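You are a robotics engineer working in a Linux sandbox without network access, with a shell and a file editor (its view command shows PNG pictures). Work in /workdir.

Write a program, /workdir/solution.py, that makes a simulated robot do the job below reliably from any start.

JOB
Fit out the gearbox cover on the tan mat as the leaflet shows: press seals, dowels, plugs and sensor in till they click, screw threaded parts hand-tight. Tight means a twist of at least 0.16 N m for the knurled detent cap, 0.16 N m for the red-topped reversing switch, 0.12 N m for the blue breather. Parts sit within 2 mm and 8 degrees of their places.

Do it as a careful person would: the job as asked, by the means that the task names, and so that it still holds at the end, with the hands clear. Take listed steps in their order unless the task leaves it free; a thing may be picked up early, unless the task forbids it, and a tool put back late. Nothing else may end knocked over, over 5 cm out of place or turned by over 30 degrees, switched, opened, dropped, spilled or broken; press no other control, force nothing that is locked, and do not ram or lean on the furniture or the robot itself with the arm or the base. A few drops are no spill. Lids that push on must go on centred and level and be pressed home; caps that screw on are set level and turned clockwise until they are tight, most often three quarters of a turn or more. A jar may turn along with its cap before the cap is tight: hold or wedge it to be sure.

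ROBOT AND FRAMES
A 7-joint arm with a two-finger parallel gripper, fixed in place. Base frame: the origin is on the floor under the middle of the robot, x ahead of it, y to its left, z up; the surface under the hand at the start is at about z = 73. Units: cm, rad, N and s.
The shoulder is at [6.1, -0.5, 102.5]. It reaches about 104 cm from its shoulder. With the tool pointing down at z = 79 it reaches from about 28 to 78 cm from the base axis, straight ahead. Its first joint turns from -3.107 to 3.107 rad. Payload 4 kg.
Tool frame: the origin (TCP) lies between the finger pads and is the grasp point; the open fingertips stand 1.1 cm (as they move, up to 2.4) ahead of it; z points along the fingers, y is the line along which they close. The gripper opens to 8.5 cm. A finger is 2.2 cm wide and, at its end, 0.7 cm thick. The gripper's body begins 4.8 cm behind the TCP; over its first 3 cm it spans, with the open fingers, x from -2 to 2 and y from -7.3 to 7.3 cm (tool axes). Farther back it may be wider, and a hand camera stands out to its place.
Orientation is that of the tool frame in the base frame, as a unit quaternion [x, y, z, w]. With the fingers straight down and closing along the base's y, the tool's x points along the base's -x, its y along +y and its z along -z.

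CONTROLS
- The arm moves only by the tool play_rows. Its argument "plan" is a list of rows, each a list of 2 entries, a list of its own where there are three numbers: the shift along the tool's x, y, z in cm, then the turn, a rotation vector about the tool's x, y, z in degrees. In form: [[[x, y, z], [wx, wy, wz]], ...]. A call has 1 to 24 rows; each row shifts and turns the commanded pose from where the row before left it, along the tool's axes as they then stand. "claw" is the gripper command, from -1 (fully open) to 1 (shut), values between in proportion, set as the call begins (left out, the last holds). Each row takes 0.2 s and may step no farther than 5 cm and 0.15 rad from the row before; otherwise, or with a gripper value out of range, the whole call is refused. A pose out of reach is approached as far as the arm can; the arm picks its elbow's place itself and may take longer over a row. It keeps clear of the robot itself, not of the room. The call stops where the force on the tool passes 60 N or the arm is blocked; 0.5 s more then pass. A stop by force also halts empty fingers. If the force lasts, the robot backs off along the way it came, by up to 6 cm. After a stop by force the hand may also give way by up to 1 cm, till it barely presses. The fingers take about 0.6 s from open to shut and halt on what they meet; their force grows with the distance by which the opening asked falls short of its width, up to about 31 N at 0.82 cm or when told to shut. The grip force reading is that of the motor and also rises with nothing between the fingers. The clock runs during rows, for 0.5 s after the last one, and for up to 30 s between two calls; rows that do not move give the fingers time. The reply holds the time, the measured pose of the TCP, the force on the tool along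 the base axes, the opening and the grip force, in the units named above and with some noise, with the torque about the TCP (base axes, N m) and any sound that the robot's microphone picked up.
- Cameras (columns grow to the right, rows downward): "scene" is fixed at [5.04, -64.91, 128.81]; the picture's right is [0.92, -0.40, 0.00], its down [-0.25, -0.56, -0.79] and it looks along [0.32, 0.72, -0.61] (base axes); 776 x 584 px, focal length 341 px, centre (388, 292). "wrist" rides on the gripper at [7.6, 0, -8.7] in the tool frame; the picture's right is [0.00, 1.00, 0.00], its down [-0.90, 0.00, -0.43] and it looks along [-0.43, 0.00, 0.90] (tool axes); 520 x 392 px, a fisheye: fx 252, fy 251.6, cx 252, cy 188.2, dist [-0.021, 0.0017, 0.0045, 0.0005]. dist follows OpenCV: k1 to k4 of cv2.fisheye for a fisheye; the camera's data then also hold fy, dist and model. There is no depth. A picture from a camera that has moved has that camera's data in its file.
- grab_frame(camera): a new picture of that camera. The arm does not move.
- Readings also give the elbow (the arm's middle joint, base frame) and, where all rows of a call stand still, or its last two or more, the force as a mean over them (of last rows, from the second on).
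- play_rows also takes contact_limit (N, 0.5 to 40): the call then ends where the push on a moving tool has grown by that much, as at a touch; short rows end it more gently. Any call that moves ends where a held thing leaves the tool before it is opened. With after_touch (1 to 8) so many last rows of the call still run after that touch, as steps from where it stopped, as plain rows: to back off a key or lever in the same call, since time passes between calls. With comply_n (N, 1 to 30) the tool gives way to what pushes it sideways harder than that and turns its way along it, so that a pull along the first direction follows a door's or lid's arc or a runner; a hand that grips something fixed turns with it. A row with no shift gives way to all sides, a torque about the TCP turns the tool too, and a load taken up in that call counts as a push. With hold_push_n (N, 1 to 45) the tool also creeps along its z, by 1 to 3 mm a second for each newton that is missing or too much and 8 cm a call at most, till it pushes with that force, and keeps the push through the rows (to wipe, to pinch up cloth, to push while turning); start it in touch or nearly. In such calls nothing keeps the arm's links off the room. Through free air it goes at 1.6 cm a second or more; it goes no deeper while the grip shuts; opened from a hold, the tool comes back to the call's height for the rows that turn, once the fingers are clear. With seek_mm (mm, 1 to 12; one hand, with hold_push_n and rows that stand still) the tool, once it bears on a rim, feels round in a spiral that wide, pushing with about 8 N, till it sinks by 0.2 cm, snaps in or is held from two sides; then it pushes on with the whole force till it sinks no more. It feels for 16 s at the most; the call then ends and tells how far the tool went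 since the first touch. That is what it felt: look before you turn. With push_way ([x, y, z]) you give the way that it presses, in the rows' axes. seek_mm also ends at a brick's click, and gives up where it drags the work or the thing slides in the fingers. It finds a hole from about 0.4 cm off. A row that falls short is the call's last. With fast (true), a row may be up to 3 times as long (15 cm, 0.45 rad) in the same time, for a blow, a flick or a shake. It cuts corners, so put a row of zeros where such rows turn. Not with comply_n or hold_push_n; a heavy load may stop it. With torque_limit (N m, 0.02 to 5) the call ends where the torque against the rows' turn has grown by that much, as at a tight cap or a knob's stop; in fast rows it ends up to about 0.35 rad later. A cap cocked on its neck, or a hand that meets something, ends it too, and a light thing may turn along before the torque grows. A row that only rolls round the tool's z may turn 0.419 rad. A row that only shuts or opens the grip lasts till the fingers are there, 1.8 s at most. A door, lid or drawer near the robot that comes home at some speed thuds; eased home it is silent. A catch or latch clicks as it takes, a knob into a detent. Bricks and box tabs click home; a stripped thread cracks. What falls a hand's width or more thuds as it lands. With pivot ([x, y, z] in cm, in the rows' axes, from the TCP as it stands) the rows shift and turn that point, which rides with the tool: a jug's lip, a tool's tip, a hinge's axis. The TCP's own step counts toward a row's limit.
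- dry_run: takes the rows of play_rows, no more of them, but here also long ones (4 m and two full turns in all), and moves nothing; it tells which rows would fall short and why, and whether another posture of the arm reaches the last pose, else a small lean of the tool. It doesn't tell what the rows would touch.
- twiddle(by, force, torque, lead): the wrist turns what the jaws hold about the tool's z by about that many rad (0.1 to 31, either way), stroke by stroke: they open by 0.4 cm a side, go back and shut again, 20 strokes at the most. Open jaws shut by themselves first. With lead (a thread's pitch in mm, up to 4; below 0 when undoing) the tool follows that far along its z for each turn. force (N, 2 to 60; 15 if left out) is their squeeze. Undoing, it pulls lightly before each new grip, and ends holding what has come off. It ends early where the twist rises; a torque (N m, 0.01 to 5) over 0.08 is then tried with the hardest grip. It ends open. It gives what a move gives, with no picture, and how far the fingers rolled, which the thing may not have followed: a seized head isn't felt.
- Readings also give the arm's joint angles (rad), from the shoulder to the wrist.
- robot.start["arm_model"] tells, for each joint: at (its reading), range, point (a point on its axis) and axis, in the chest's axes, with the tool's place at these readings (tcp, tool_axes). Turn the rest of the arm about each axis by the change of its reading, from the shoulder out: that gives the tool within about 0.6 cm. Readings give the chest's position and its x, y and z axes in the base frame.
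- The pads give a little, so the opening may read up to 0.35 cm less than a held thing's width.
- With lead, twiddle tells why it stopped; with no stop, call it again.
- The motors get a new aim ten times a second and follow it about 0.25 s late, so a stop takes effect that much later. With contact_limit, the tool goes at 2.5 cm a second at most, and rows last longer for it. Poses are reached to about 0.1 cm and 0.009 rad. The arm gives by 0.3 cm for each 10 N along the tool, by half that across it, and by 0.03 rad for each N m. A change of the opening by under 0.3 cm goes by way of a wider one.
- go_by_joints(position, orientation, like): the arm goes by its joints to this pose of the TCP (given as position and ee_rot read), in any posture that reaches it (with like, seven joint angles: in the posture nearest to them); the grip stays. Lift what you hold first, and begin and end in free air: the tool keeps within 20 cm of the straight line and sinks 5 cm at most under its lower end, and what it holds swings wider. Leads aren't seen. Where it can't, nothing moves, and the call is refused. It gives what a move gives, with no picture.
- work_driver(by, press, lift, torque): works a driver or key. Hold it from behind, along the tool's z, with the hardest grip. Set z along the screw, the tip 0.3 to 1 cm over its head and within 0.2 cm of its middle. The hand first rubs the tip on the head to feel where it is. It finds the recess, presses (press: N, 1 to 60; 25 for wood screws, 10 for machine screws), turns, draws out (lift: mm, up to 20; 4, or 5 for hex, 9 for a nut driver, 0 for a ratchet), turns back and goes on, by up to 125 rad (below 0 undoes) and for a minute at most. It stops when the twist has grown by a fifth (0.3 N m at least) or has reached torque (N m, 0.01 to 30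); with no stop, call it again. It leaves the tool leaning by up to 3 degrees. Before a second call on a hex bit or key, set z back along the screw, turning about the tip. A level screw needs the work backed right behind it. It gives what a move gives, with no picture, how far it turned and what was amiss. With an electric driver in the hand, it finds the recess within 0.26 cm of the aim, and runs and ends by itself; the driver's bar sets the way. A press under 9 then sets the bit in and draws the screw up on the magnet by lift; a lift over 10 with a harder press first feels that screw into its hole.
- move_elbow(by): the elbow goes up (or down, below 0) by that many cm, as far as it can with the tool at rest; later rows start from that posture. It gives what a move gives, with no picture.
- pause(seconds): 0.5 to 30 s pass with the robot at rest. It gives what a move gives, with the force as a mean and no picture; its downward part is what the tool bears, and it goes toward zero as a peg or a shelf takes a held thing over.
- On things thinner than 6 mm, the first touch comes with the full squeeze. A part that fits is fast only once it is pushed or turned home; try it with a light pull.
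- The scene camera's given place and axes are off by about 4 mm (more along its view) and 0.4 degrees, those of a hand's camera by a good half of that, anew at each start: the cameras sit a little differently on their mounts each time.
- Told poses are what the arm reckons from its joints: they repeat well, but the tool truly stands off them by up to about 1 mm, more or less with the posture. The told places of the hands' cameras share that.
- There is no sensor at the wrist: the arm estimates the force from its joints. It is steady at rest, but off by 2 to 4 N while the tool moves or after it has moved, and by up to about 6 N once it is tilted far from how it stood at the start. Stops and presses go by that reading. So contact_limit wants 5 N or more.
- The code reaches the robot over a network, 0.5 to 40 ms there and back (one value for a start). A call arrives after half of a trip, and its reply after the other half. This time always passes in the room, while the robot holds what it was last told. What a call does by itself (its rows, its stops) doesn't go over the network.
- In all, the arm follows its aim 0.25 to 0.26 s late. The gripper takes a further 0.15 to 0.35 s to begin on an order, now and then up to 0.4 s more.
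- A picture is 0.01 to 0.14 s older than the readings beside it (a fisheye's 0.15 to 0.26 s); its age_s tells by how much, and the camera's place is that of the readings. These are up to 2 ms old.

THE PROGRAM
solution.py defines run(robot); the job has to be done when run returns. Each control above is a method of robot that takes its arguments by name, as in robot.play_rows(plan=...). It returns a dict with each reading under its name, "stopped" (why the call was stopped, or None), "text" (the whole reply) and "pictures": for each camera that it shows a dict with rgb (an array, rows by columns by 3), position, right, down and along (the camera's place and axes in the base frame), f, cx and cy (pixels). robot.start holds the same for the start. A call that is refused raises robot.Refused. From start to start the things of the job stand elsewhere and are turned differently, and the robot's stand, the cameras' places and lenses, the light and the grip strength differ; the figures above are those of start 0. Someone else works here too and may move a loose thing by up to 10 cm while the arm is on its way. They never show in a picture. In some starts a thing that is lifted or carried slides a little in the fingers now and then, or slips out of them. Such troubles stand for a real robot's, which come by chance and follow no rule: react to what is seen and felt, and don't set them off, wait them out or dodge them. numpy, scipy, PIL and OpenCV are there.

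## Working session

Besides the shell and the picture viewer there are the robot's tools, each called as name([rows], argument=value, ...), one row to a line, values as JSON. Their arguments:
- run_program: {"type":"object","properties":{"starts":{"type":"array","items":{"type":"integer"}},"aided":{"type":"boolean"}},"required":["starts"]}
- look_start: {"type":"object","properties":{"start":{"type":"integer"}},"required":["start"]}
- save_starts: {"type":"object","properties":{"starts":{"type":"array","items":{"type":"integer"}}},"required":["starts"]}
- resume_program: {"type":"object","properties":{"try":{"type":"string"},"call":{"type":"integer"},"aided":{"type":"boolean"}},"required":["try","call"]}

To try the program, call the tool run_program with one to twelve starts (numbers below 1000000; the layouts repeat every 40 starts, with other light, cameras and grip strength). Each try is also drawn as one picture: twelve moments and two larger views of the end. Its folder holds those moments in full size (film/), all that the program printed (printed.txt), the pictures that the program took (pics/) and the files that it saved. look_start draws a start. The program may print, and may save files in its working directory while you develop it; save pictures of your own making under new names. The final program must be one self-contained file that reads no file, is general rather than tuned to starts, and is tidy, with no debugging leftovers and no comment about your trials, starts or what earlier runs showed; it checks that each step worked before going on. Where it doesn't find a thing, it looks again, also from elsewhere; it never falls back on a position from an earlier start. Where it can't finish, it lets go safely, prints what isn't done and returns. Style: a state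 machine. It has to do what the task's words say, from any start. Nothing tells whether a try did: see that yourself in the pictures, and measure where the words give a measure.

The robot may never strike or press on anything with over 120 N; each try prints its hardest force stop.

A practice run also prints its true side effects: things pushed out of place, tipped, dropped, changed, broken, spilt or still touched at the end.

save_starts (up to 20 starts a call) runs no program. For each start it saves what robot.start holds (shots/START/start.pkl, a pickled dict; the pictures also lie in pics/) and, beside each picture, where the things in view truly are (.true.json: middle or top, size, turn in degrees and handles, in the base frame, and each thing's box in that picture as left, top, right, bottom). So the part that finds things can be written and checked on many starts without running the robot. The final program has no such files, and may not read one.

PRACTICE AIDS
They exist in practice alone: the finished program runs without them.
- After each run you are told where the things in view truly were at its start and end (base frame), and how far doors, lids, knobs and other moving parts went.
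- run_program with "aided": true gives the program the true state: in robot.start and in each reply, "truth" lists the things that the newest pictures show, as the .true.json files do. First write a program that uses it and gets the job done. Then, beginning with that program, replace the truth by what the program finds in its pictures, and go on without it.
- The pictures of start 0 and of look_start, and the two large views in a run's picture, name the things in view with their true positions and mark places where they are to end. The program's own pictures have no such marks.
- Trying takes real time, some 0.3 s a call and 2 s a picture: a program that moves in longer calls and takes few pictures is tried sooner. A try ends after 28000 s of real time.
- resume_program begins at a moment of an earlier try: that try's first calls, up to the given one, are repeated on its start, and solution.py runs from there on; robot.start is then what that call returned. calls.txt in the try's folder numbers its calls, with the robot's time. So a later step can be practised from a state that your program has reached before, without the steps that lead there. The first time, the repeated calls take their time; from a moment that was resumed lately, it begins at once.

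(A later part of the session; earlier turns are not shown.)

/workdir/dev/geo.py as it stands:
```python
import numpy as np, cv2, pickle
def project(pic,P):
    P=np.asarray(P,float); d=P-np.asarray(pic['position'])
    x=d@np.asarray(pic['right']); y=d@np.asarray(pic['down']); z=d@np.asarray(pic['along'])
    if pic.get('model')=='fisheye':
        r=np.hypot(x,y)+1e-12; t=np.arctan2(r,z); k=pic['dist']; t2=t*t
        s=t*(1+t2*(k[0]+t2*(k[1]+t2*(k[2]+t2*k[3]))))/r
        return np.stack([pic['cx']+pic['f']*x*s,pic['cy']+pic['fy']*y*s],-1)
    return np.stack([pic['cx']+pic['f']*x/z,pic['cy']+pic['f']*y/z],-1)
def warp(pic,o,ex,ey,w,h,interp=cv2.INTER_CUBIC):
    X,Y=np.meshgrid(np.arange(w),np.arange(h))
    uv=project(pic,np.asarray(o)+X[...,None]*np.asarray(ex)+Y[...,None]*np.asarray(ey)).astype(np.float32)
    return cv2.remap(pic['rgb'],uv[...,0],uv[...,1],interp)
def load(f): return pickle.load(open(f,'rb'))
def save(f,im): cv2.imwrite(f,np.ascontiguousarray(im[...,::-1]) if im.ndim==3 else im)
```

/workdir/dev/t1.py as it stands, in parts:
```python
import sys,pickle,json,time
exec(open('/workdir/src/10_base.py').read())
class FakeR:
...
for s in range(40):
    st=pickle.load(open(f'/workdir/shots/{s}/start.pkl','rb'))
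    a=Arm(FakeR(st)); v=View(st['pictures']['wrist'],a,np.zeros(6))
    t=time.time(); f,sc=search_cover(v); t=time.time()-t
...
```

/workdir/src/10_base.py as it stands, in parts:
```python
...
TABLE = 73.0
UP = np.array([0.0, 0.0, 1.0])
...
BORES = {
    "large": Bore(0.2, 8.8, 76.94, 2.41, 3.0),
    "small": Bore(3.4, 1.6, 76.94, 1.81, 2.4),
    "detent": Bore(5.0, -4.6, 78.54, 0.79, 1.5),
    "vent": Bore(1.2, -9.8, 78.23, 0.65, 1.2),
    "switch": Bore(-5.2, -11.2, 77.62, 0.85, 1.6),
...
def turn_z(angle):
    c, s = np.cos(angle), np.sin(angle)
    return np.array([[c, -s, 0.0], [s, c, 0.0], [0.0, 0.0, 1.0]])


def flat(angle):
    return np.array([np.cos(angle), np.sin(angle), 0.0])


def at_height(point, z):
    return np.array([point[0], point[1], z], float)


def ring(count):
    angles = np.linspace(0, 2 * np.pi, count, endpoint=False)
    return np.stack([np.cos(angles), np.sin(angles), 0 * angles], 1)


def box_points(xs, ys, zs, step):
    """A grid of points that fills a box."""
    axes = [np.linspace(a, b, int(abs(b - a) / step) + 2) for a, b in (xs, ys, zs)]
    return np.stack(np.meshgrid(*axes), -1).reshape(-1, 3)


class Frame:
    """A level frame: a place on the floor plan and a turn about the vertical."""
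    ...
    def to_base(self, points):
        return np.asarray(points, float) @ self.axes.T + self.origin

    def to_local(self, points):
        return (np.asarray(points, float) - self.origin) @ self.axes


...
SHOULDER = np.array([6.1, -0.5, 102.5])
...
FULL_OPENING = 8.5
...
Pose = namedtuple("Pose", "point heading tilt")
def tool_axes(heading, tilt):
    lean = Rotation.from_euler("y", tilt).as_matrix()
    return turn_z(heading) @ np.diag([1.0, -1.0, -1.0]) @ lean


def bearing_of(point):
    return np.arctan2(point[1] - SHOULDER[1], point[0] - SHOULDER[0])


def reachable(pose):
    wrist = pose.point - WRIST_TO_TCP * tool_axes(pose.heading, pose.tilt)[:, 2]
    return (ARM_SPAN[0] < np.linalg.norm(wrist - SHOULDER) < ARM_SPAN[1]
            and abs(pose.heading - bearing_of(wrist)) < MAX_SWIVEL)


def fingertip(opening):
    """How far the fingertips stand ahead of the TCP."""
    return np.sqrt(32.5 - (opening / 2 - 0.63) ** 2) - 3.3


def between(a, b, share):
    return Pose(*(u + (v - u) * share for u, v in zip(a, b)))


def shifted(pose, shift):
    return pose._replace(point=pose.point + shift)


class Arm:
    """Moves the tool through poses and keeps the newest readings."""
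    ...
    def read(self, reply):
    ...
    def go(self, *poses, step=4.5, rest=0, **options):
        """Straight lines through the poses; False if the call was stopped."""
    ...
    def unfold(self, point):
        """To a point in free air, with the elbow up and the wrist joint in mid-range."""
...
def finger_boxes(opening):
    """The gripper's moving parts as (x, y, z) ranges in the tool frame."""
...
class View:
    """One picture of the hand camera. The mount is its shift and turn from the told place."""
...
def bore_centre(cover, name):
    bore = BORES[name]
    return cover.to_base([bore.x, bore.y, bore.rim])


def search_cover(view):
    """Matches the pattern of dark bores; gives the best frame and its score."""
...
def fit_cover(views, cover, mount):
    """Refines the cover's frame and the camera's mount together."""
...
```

View /workdir/pics/a.png

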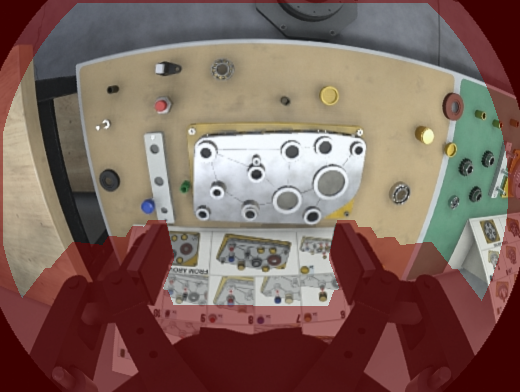

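```bash
cd /workdir; cat > dev/t2.py <<'E'
import sys,pickle,json,time
exec(open('/workdir/src/10_base.py').read())
sys.path.insert(0,'/workdir/dev')
import geo
class FakeR:
    def __init__(s,st): s.start=st
C={}
for s in range(40):
    st=pickle.load(open(f'/workdir/shots/{s}/start.pkl','rb'))
    a=Arm(FakeR(st)); v=View(st['pictures']['wrist'],a,np.zeros(6))
    f,sc=search_cover(v)
    if sc>0.35:
        ang=np.radians(round(np.degrees(f.angle)/45)*45); l=turn_z(ang).T@f.origin
        g=np.array([round((l[0]-2.2)/5)*5+2.2,round(l[1]/5)*5,0]); C[s]=(*(turn_z(ang)@g)[:2],ang); print(s,g[:2],round(np.degrees(ang)),end='; ')
pickle.dump(C,open('/workdir/dev/covers.pkl','wb'))
d=geo.load('/workdir/runs/005_start3/c0.pkl'); c,B=geo.load('/workdir/dev/ba3.pkl')
ims=[]
for s,cam in ((3,'wrist'),(3,'scene'),(1,'scene'),(17,'scene')):
    st=pickle.load(open(f'/workdir/shots/{s}/start.pkl','rb')); F=Frame(*C[s]); k=8
    im=geo.warp(st['pictures'][cam],F.to_base([40,55,73]),F.axes@[0,-1/k,0],F.axes@[-1/k,0,0],115*k,70*k).copy()
    im=(255*(im/255)**0.7).astype(np.uint8)
    for y in range(-55,56,5): cv2.putText(im,str(y),(int((55-y)*k)-8,12),0,0.35,(255,0,0)); cv2.line(im,(int((55-y)*k),14),(int((55-y)*k),22),(255,0,0))
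    for x in range(-25,40,5): cv2.putText(im,str(x),(2,int((40-x)*k)+4),0,0.35,(255,0,0)); cv2.line(im,(22,int((40-x)*k)),(30,int((40-x)*k)),(255,0,0))
    if s==17:
        for q in C:
            for t in json.load(open(f'/workdir/shots/{q}/pics/000_scene.true.json'))['things']:
                if 'planet' in t['name']: continue
                l=Frame(*C[q]).to_local(t['centre'])
                if 'leaflet' in t['name']: print(q,np.round(l,1),t['yaw']-np.degrees(C[q][2]))
                else: cv2.circle(im,(int((55-l[1])*k),int((40-l[0])*k)),int(t['size'][1]/2*k),(0,0,255) if not t['tilt'] else (255,0,0),1)
    ims.append(im)
geo.save('/workdir/pics/a.png',np.vstack([np.hstack(ims[:2]),np.hstack(ims[2:])]))
E
python3 dev/t2.py
```

```text
0 [ 57.2 -25. ] 45; 1 [52.2  0. ] 0; 2 [ 57.2 -15. ] 45; 3 [ 57.2 -20. ] 0; 4 [ 57.2 -25. ] 45; 5 [ 57.2 -25. ] 45; 6 [ 62.2 -30. ] 45; 7 [ 57.2 -30. ] 45; 8 [ 67.2 -15. ] -45; 9 [ 62.2 -10. ] 45; 11 [ 52.2 -15. ] 45; 12 [62.2 10. ] 0; 13 [ 67.2 -30. ] 45; 14 [ 52.2 -25. ] 45; 15 [ 52.2 -25. ] 45; 16 [ 57.2 -15. ] 45; 17 [ 62.2 -20. ] 45; 18 [ 62.2 -25. ] 45; 20 [ 57.2 -20. ] 45; 22 [ 57.2 -25. ] 45; 23 [ 62.2 -15. ] 45; 24 [ 52.2 -25. ] 45; 25 [ 52.2 -15. ] 45; 28 [ 62.2 -20. ] 45; 29 [ 57.2 -25. ] 45; 30 [ 52.2 -10. ] 45; 31 [ 57.2 -30. ] 45; 32 [ 57.2 -20. ] 45; 33 [ 67.2 -15. ] 45; 34 [ 67.2 -15. ] 45; 35 [ 62.2 -20. ] 45; 36 [ 67.2 -15. ] 45; 37 [ 67.2 -10. ] 45; 39 [ 57.2 -30. ] 45; 0 [21.7  4.9 86.3] -88.0
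1 [21.4  0.  86.3] -90.0
3 [20.7 -8.  86.3] -91.0
11 [21.2  0.4 86.3] -90.0
14 [22.3 -0.2 86.3] -91.0
15 [22.6 -1.6 86.3] -90.0
24 [21.3 -0.  86.3] -90.0
25 [21.7 -2.6 86.3] -90.0
28 [22.2 -2.7 86.3] -91.0
36 [21.1  4.9 86.3] -93.0
```

View /workdir/pics/a.png

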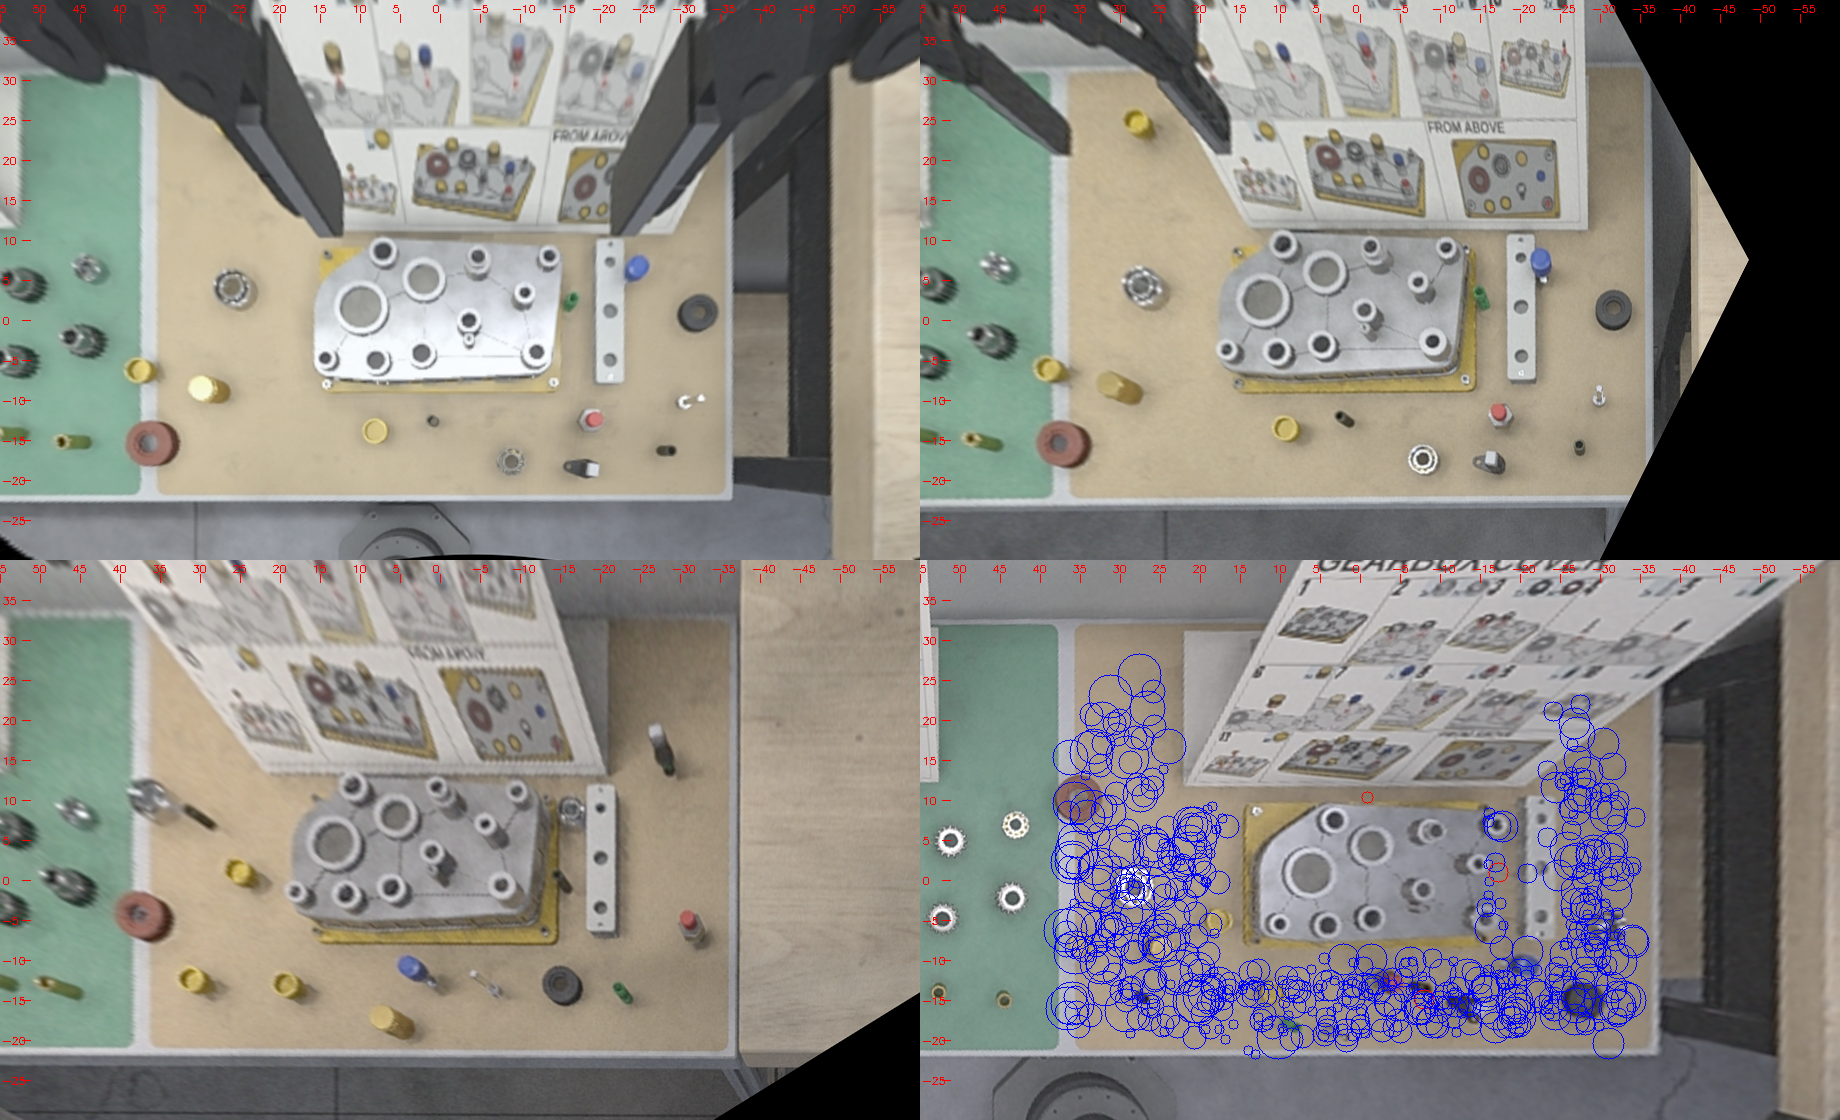

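```bash
cd /workdir
cat > src/20_world.py <<'E'


# ---------------------------------------------------------------- the parts

# A part is a stack of convex prisms on its own z axis, with its foot at the origin.
# The marks are discs on the prism's upper face, as (radius, look).
Prism = namedtuple("Prism", "outline low high wall face marks")
# Width is what the jaws close on, hold the fingertips' height above the foot, flats the
# angle between the ways in which the jaws can close, rest the axis' slope when it lies.
Kind = namedtuple("Kind", "name count stack width hold flats rest")


def drum(radius, low, high, wall, face, *marks):
    return Prism(radius * ring(20)[:, :2], low, high, wall, face, marks)


def block(xs, ys, low, high, wall, face):
    corners = [(xs[0], ys[0]), (xs[1], ys[0]), (xs[1], ys[1]), (xs[0], ys[1])]
    return Prism(np.array(corners), low, high, wall, face, ())


def bearing(name, radius, height, hole):
    marks = (radius - 0.28, "cage"), (hole + 0.28, "steel"), (hole, "hole")
    return Kind(name, 1, [drum(radius, 0, height, "mirror", "steel", *marks)], 2 * radius, 0.55, 0, 0.0)


def seal(name, radius, height, hole, look):
    return Kind(name, 1, [drum(radius, 0, height, look, look, (hole, "hole"))], 2 * radius, 0.3, 0, 0.0)


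EAR = np.vstack([1.2 * ring(20)[:11, :2] @ turn_z(np.pi / 2)[:2, :2].T,
                 0.7 * ring(12)[:7, :2] @ turn_z(-np.pi / 2)[:2, :2].T + [2.1, 0]])
LARGE_BEARING = bearing("large ball bearing", 2.35, 1.5, 1.2)
SMALL_BEARING = bearing("small ball bearing", 1.75, 1.4, 0.8)
LARGE_SEAL = seal("large oil seal", 2.85, 1.2, 1.15, "brown")
SMALL_SEAL = seal("small oil seal", 2.25, 1.1, 0.85, "black")
PLUNGER = Kind("detent plunger", 1, [drum(0.73, 0, 1.1, "mirror", "steel"),
                                     drum(0.41, 1.1, 3.8, "stem", "steel")], 0.82, 2.5, 0, -0.12)
SPRING = Kind("green detent spring", 1, [drum(0.7, 0, 2.6, "green", "green")], 1.42, 1.5, 0, 0.0)
CAP = Kind("knurled detent cap", 1, [drum(1.53, 0, 2.7, "knurl", "brass")], 3.08, 1.2, 0, 0.0)
BREATHER = Kind("blue breather", 1, [drum(0.55, 0, 1.1, "stem", "steel"), drum(0.85, 1.1, 1.8, "stem", "steel"),
                                     drum(1.25, 1.8, 3.1, "blue", "blue"), drum(0.8, 3.1, 3.4, "blue", "dome")],
                2.48, 1.9, 0, 0.35)
SWITCH = Kind("red-topped reversing switch", 1,
              [drum(0.8, 0, 0.9, "stem", "steel"), Prism(1.56 * ring(6)[:, :2], 0.9, 2.2, "mirror", "steel", ()),
               drum(0.9, 2.2, 3.3, "red", "red")], 2.68, 1.1, np.pi / 3, 0.0)
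SENSOR = Kind("black speed sensor", 1,
              [drum(0.8, 0, 1.7, "black", "black"), Prism(EAR, 1.7, 2.1, "black", "black", ()),
               block((-0.75, 0.75), (-0.9, 0.9), 2.1, 3.6, "black", "black"),
               block((-0.5, 0.5), (-0.7, 0.7), 3.6, 4.4, "grey", "grey")], 1.65, 2.4, np.pi / 2, 0.0)
DOWEL = Kind("hollow dowel", 2, [drum(0.7, 0, 2.2, "black", "steel", (0.5, "black"))], 1.4, 1.25, 0, 0.0)
PLUG = Kind("yellow port plug", 3, [drum(1.0, 0, 0.7, "yellow", "yellow"),
                                    drum(1.5, 0.7, 1.7, "yellow", "yellow", (1.22, "cup"))], 2.96, 0.85, 0, 0.0)
KINDS = (LARGE_BEARING, SMALL_BEARING, LARGE_SEAL, SMALL_SEAL, PLUNGER, SPRING, CAP, BREATHER, SWITCH,
         SENSOR, DOWEL, PLUG)


class Part:
    """A part where it was seen: the middle of its foot, and its axes as columns."""

    def __init__(self, kind, foot, axes=np.eye(3), score=0.0):
        self.kind, self.foot, self.axes, self.score = kind, np.array(foot, float), axes, score
        self.length = kind.stack[-1].high
        self.middle = self.foot + axes[:, 2] * self.length / 2
        self.upright = axes[2, 2] > 0.95

    def place(self, outline, z):
        return self.foot + np.c_[outline, np.full(len(outline), z)] @ self.axes.T

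    def corners(self):
        return np.vstack([self.place(p.outline, z) for p in self.kind.stack for z in (p.low, p.high)])

    def post(self):
        """The upright cylinder round it: x, y, radius and top."""
        corners = self.corners()
        (x, y), radius = cv2.minEnclosingCircle(corners[:, :2].astype(np.float32))
        return x, y, radius, corners[:, 2].max()


# ---------------------------------------------------------------- the station

# Fixed things in the cover's frame, as x range, y range and top.
PLATE = ((-9.2, 9.2), (-15.2, 15.2), 73.7)
CASTING = ((-8.0, 8.0), (-14.2, 14.2), 76.2)
RACK = ((-8.0, 9.5), (-22.4, -18.8), 74.5)
SIDE_BENCH = ((-40.0, 40.0), (-120.0, -39.0), 84.0)
WALL = ((33.0, 60.0), (-120.0, 120.0), 200.0)
NEXT_JOB = ((-22.0, 32.0), (40.0, 120.0), 76.5)
NEXT_LEAFLET = ((8.0, 32.0), (48.0, 120.0), 100.0)
MAT = ((-21.3, 31.3), (-35.7, 35.3))
LEAFLET_HALF, LEAFLET_DEPTH, LEAFLET_TOP, LEAFLET_LEAN = 21.0, 19.3, 99.5, np.radians(30)


def box_gap(points, xs, ys, top):
    """Signed distance from a box that stands on the table."""
    off = np.stack([np.maximum(xs[0] - points[..., 0], points[..., 0] - xs[1]),
                    np.maximum(ys[0] - points[..., 1], points[..., 1] - ys[1]), points[..., 2] - top])
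    return np.linalg.norm(np.maximum(off, 0), axis=0) + np.minimum(off.max(0), 0)


def post_gap(points, x, y, radius, top):
    """Signed distance from an upright cylinder."""
    side, above = np.hypot(points[..., 0] - x, points[..., 1] - y) - radius, points[..., 2] - top
    return np.hypot(np.maximum(side, 0), np.maximum(above, 0)) + np.minimum(np.maximum(side, above), 0)


def hand_points(opening):
    """The hand as balls in the tool frame: their middles and radii."""
    fingers = np.vstack([box_points(*box, 0.9) for box in finger_boxes(opening)])
    span = max(6.3, opening / 2 + 3.1) - 1.2
    balls = [(x, y, z, 1.4) for x in (-0.8, 0.8) for y in np.linspace(-span, span, 9) for z in (-5.8, -7.6)]
    balls += [(0, 0, z, 4.6) for z in (-12, -15, -19, -24, -29, -33)]
    balls += [(x, y, -9.6, 2.2) for x in (4.5, 7.8) for y in (-0.8, 0.8)]
    balls += [(5.6, y, -17.5, 2.4) for y in (-3, 0, 3)]
    balls = np.vstack([np.c_[fingers, np.zeros(len(fingers))], balls])
    return balls[:, :3], balls[:, 3]


class Station:
    """What is known of the room: the cover, the leaflet, and loose and fitted parts."""

    def __init__(self, cover):
        self.cover = cover
        self.leaflet = Frame(*cover.to_base([11.0, 0, 0])[:2], cover.angle)
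        self.leaflet_half = LEAFLET_HALF + 11
        self.loose = []
        self.fitted = []

    def gap(self, points, skip=None):
        """Distance of points from all that stands on the table."""
        local, paper = self.cover.to_local(points), self.leaflet.to_local(points)
        gaps = [box_gap(local, *box) for box in (PLATE, CASTING, RACK, SIDE_BENCH, WALL, NEXT_JOB, NEXT_LEAFLET)]
        front = (paper[..., 2] - TABLE) * np.sin(LEAFLET_LEAN) - paper[..., 0] * np.cos(LEAFLET_LEAN)
        sides = (-self.leaflet_half, self.leaflet_half)
        gaps.append(np.maximum(front, box_gap(paper, (0, LEAFLET_DEPTH), sides, LEAFLET_TOP)))
        posts = [(*bore_centre(self.cover, name)[:2], bore.boss, bore.rim) for name, bore in BORES.items()]
        posts += [part.post() for part in self.loose + self.fitted if part is not skip]
        low = points[..., 2].min()
        gaps += [post_gap(points, *post) for post in posts if post[3] > low - 6]
        return np.min(gaps, 0)

    def room(self, poses, opening, skip=None):
        """For each pose, the hand's distance from the nearest thing."""
        middles, radii = hand_points(opening)
        points = np.array([pose.point + middles @ tool_axes(pose.heading, pose.tilt).T for pose in poses])
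        above_table = np.where(radii > 0, points[..., 2] - TABLE, np.inf)
        return (np.minimum(self.gap(points, skip), above_table) - radii).min(1)

    def viewpoint(self, target, distance, swivel=0.0):
        """A free pose from which the camera looks down at a point as steeply as it can."""
        eye, sight = np.array([7.6, 0, -8.7]), np.array([-0.21, 0, 0.978])
        options = []
        for farther in (0, 5, 10, 16):
            for off in np.radians(np.arange(-90, 91, 15)):
                for tilt in np.radians(np.arange(0, 49, 6)):
                    heading = bearing_of(target) + swivel + off
                    point = target - tool_axes(heading, tilt) @ (eye + (distance + farther) * sight)
                    pose = Pose(point, heading, tilt)
                    if reachable(pose):
                        options.append((abs(tilt - 0.2) + 0.3 * abs(off) + 0.05 * farther, pose))
        options.sort(key=lambda option: option[0])
        return next((pose for _, pose in options if self.room([pose], FULL_OPENING)[0] > 2.5), None)

    def route(self, start, goal, opening, load=None):
        """Poses that lead to the goal over the things in between, as low as is safe.

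        The load is the held part's corners in the tool frame.
        """
        front = [at_height(self.cover.to_base([min(x, -2.0), y, 0]), 0)
                 for x, y, _ in (self.cover.to_local(pose.point) for pose in (start, goal))]
        detours = [[], [front[0]], [front[1]], front]
        for lift, detour in ((lift, d) for lift in np.arange(0, 30, 1.5) for d in detours[:1 + 3 * (lift > 7)]):
            height = max(start.point[2], goal.point[2], min(start.point[2], goal.point[2]) + lift)
            stops = [start.point] + detour + [goal.point]
            way = np.r_[0, np.cumsum([np.linalg.norm((b - a)[:2]) + 1e-3 for a, b in zip(stops, stops[1:])])]
            poses = [between(start, goal, s)._replace(point=at_height(p, height))
                     for p, s in zip(stops, way / way[-1])]
            checks = [between(a, b, s) for a, b in zip(poses, poses[1:])
                      for s in np.linspace(0, 1, 8 + int(np.linalg.norm(b.point - a.point) / 1.5))]
            room = self.room(checks, opening).min()
            if load is not None:
                points = np.array([p.point + load @ tool_axes(p.heading, p.tilt).T for p in checks])
                room = min(room, self.gap(points).min())
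            ends = self.room([shifted(poses[0], 8 * UP), shifted(poses[-1], 8 * UP)], opening).min()
            if room > min(1.0, 0.7 * ends):
                return poses + [goal]
        return [start._replace(point=at_height(start.point, 106)), goal._replace(point=at_height(goal.point, 106)), goal]
E
cat > dev/collect.py <<'E'

import pickle,time
def grip_pose(part,heading,tilt):
    k=part.kind; s=0.5*min(1,tilt/0.35)
    h=max(k.hold+0.5*(1.1-s)*np.sin(tilt),0.18+(1.1-s)*np.sin(tilt))
    return Pose(part.foot+h*UP-tool_axes(heading,tilt)@[-s,0,fingertip(k.width)],heading,tilt)
def run(robot):
    arm=Arm(robot); mount=np.zeros(6); D=[]; truth=robot.start['truth']
    def look(tag):
        o=robot.grab_frame(camera='wrist'); v=View(o['pictures']['wrist'],arm,mount)
        D.append(dict(tag=tag,pic=o['pictures']['wrist'],point=arm.point,axes=arm.axes,opening=arm.opening,truth=o['truth'],joints=arm.joints)); return v
    cover,score=search_cover(View(robot.start['pictures']['wrist'],arm,mount))
    arm.go(arm.pose._replace(point=at_height(arm.point,110)))
    first=bearing_of(cover.origin) if score>0.5 else 0.4
    arm.unfold(at_height(SHOULDER+40*flat(first),110))
    for b in (first,first-0.8,first+0.8,first-1.6):
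        arm.go(Pose(at_height(SHOULDER+54*flat(b),106),b,0.25),rest=2)
        v=look('high'); cover,score=search_cover(v); print('cover',cover.origin,cover.angle,score)
        if score>0.6: break
    views=[v]; cover,mount,err=fit_cover(views,cover,mount); st=Station(cover)
    def visit(pose,tag):
        if pose is None: print('no pose',tag); return
        ok=arm.go(*st.route(arm.pose,pose,8.5),rest=2)
        print(tag,np.round(pose.point,1),np.round(np.degrees([pose.heading-bearing_of(pose.point),pose.tilt])),'err',np.round(np.linalg.norm(arm.point-pose.point),2),arm.joints,arm.stopped)
        return look(tag)
    for sw,d in ((-1.5,21),(0,27),(1.5,21)):
        views.append(visit(st.viewpoint(cover.to_base([-2,0,77]),d,sw),'cal'))
    t=time.time(); cover,mount,err=fit_cover(views,cover,mount); print('fit',cover.origin,np.degrees(cover.angle),np.round(mount,4),err,time.time()-t); st=Station(cover)
    for x,y in ((16,30),(-10,26),(-15,0),(-10,-26),(14,-29)):
        visit(st.viewpoint(cover.to_base([x,y,73]),28),'survey')
    K={k.name:k for k in KINDS}
    parts=[Part(K[t['name']],at_height(t['centre'],73)) for t in truth if t['name'] in K]
    st.loose=parts; st.leaflet_half=23
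    parts.sort(key=lambda p:np.arctan2(*cover.to_local(p.foot)[[1,0]]*[1,-1]))
    for p in parts:
        opts=[]
        for off in np.radians(np.arange(-90,91,15)):
            for tilt in np.radians(np.arange(0,49,4)):
                g=grip_pose(p,bearing_of(p.foot)+off,tilt); l=shifted(g,-6*tool_axes(g.heading,g.tilt)[:,2])
                if reachable(g) and reachable(l): opts.append((tilt+0.1*abs(off),l)); break
        opts.sort(key=lambda o:o[0])
        st.leaflet_half=30 if abs(cover.to_local(p.foot)[1])>0 else 23
        l=next((l for _,l in opts if st.room([l],8.5)[0]>0.5),None)
        visit(l,'near '+p.kind.name)
    pickle.dump(dict(D=D,cover=(*cover.origin[:2],cover.angle),mount=mount),open('data.pkl','wb'))
E
cat src/10_base.py src/20_world.py dev/collect.py > solution.py
```

```text
(no output)
```

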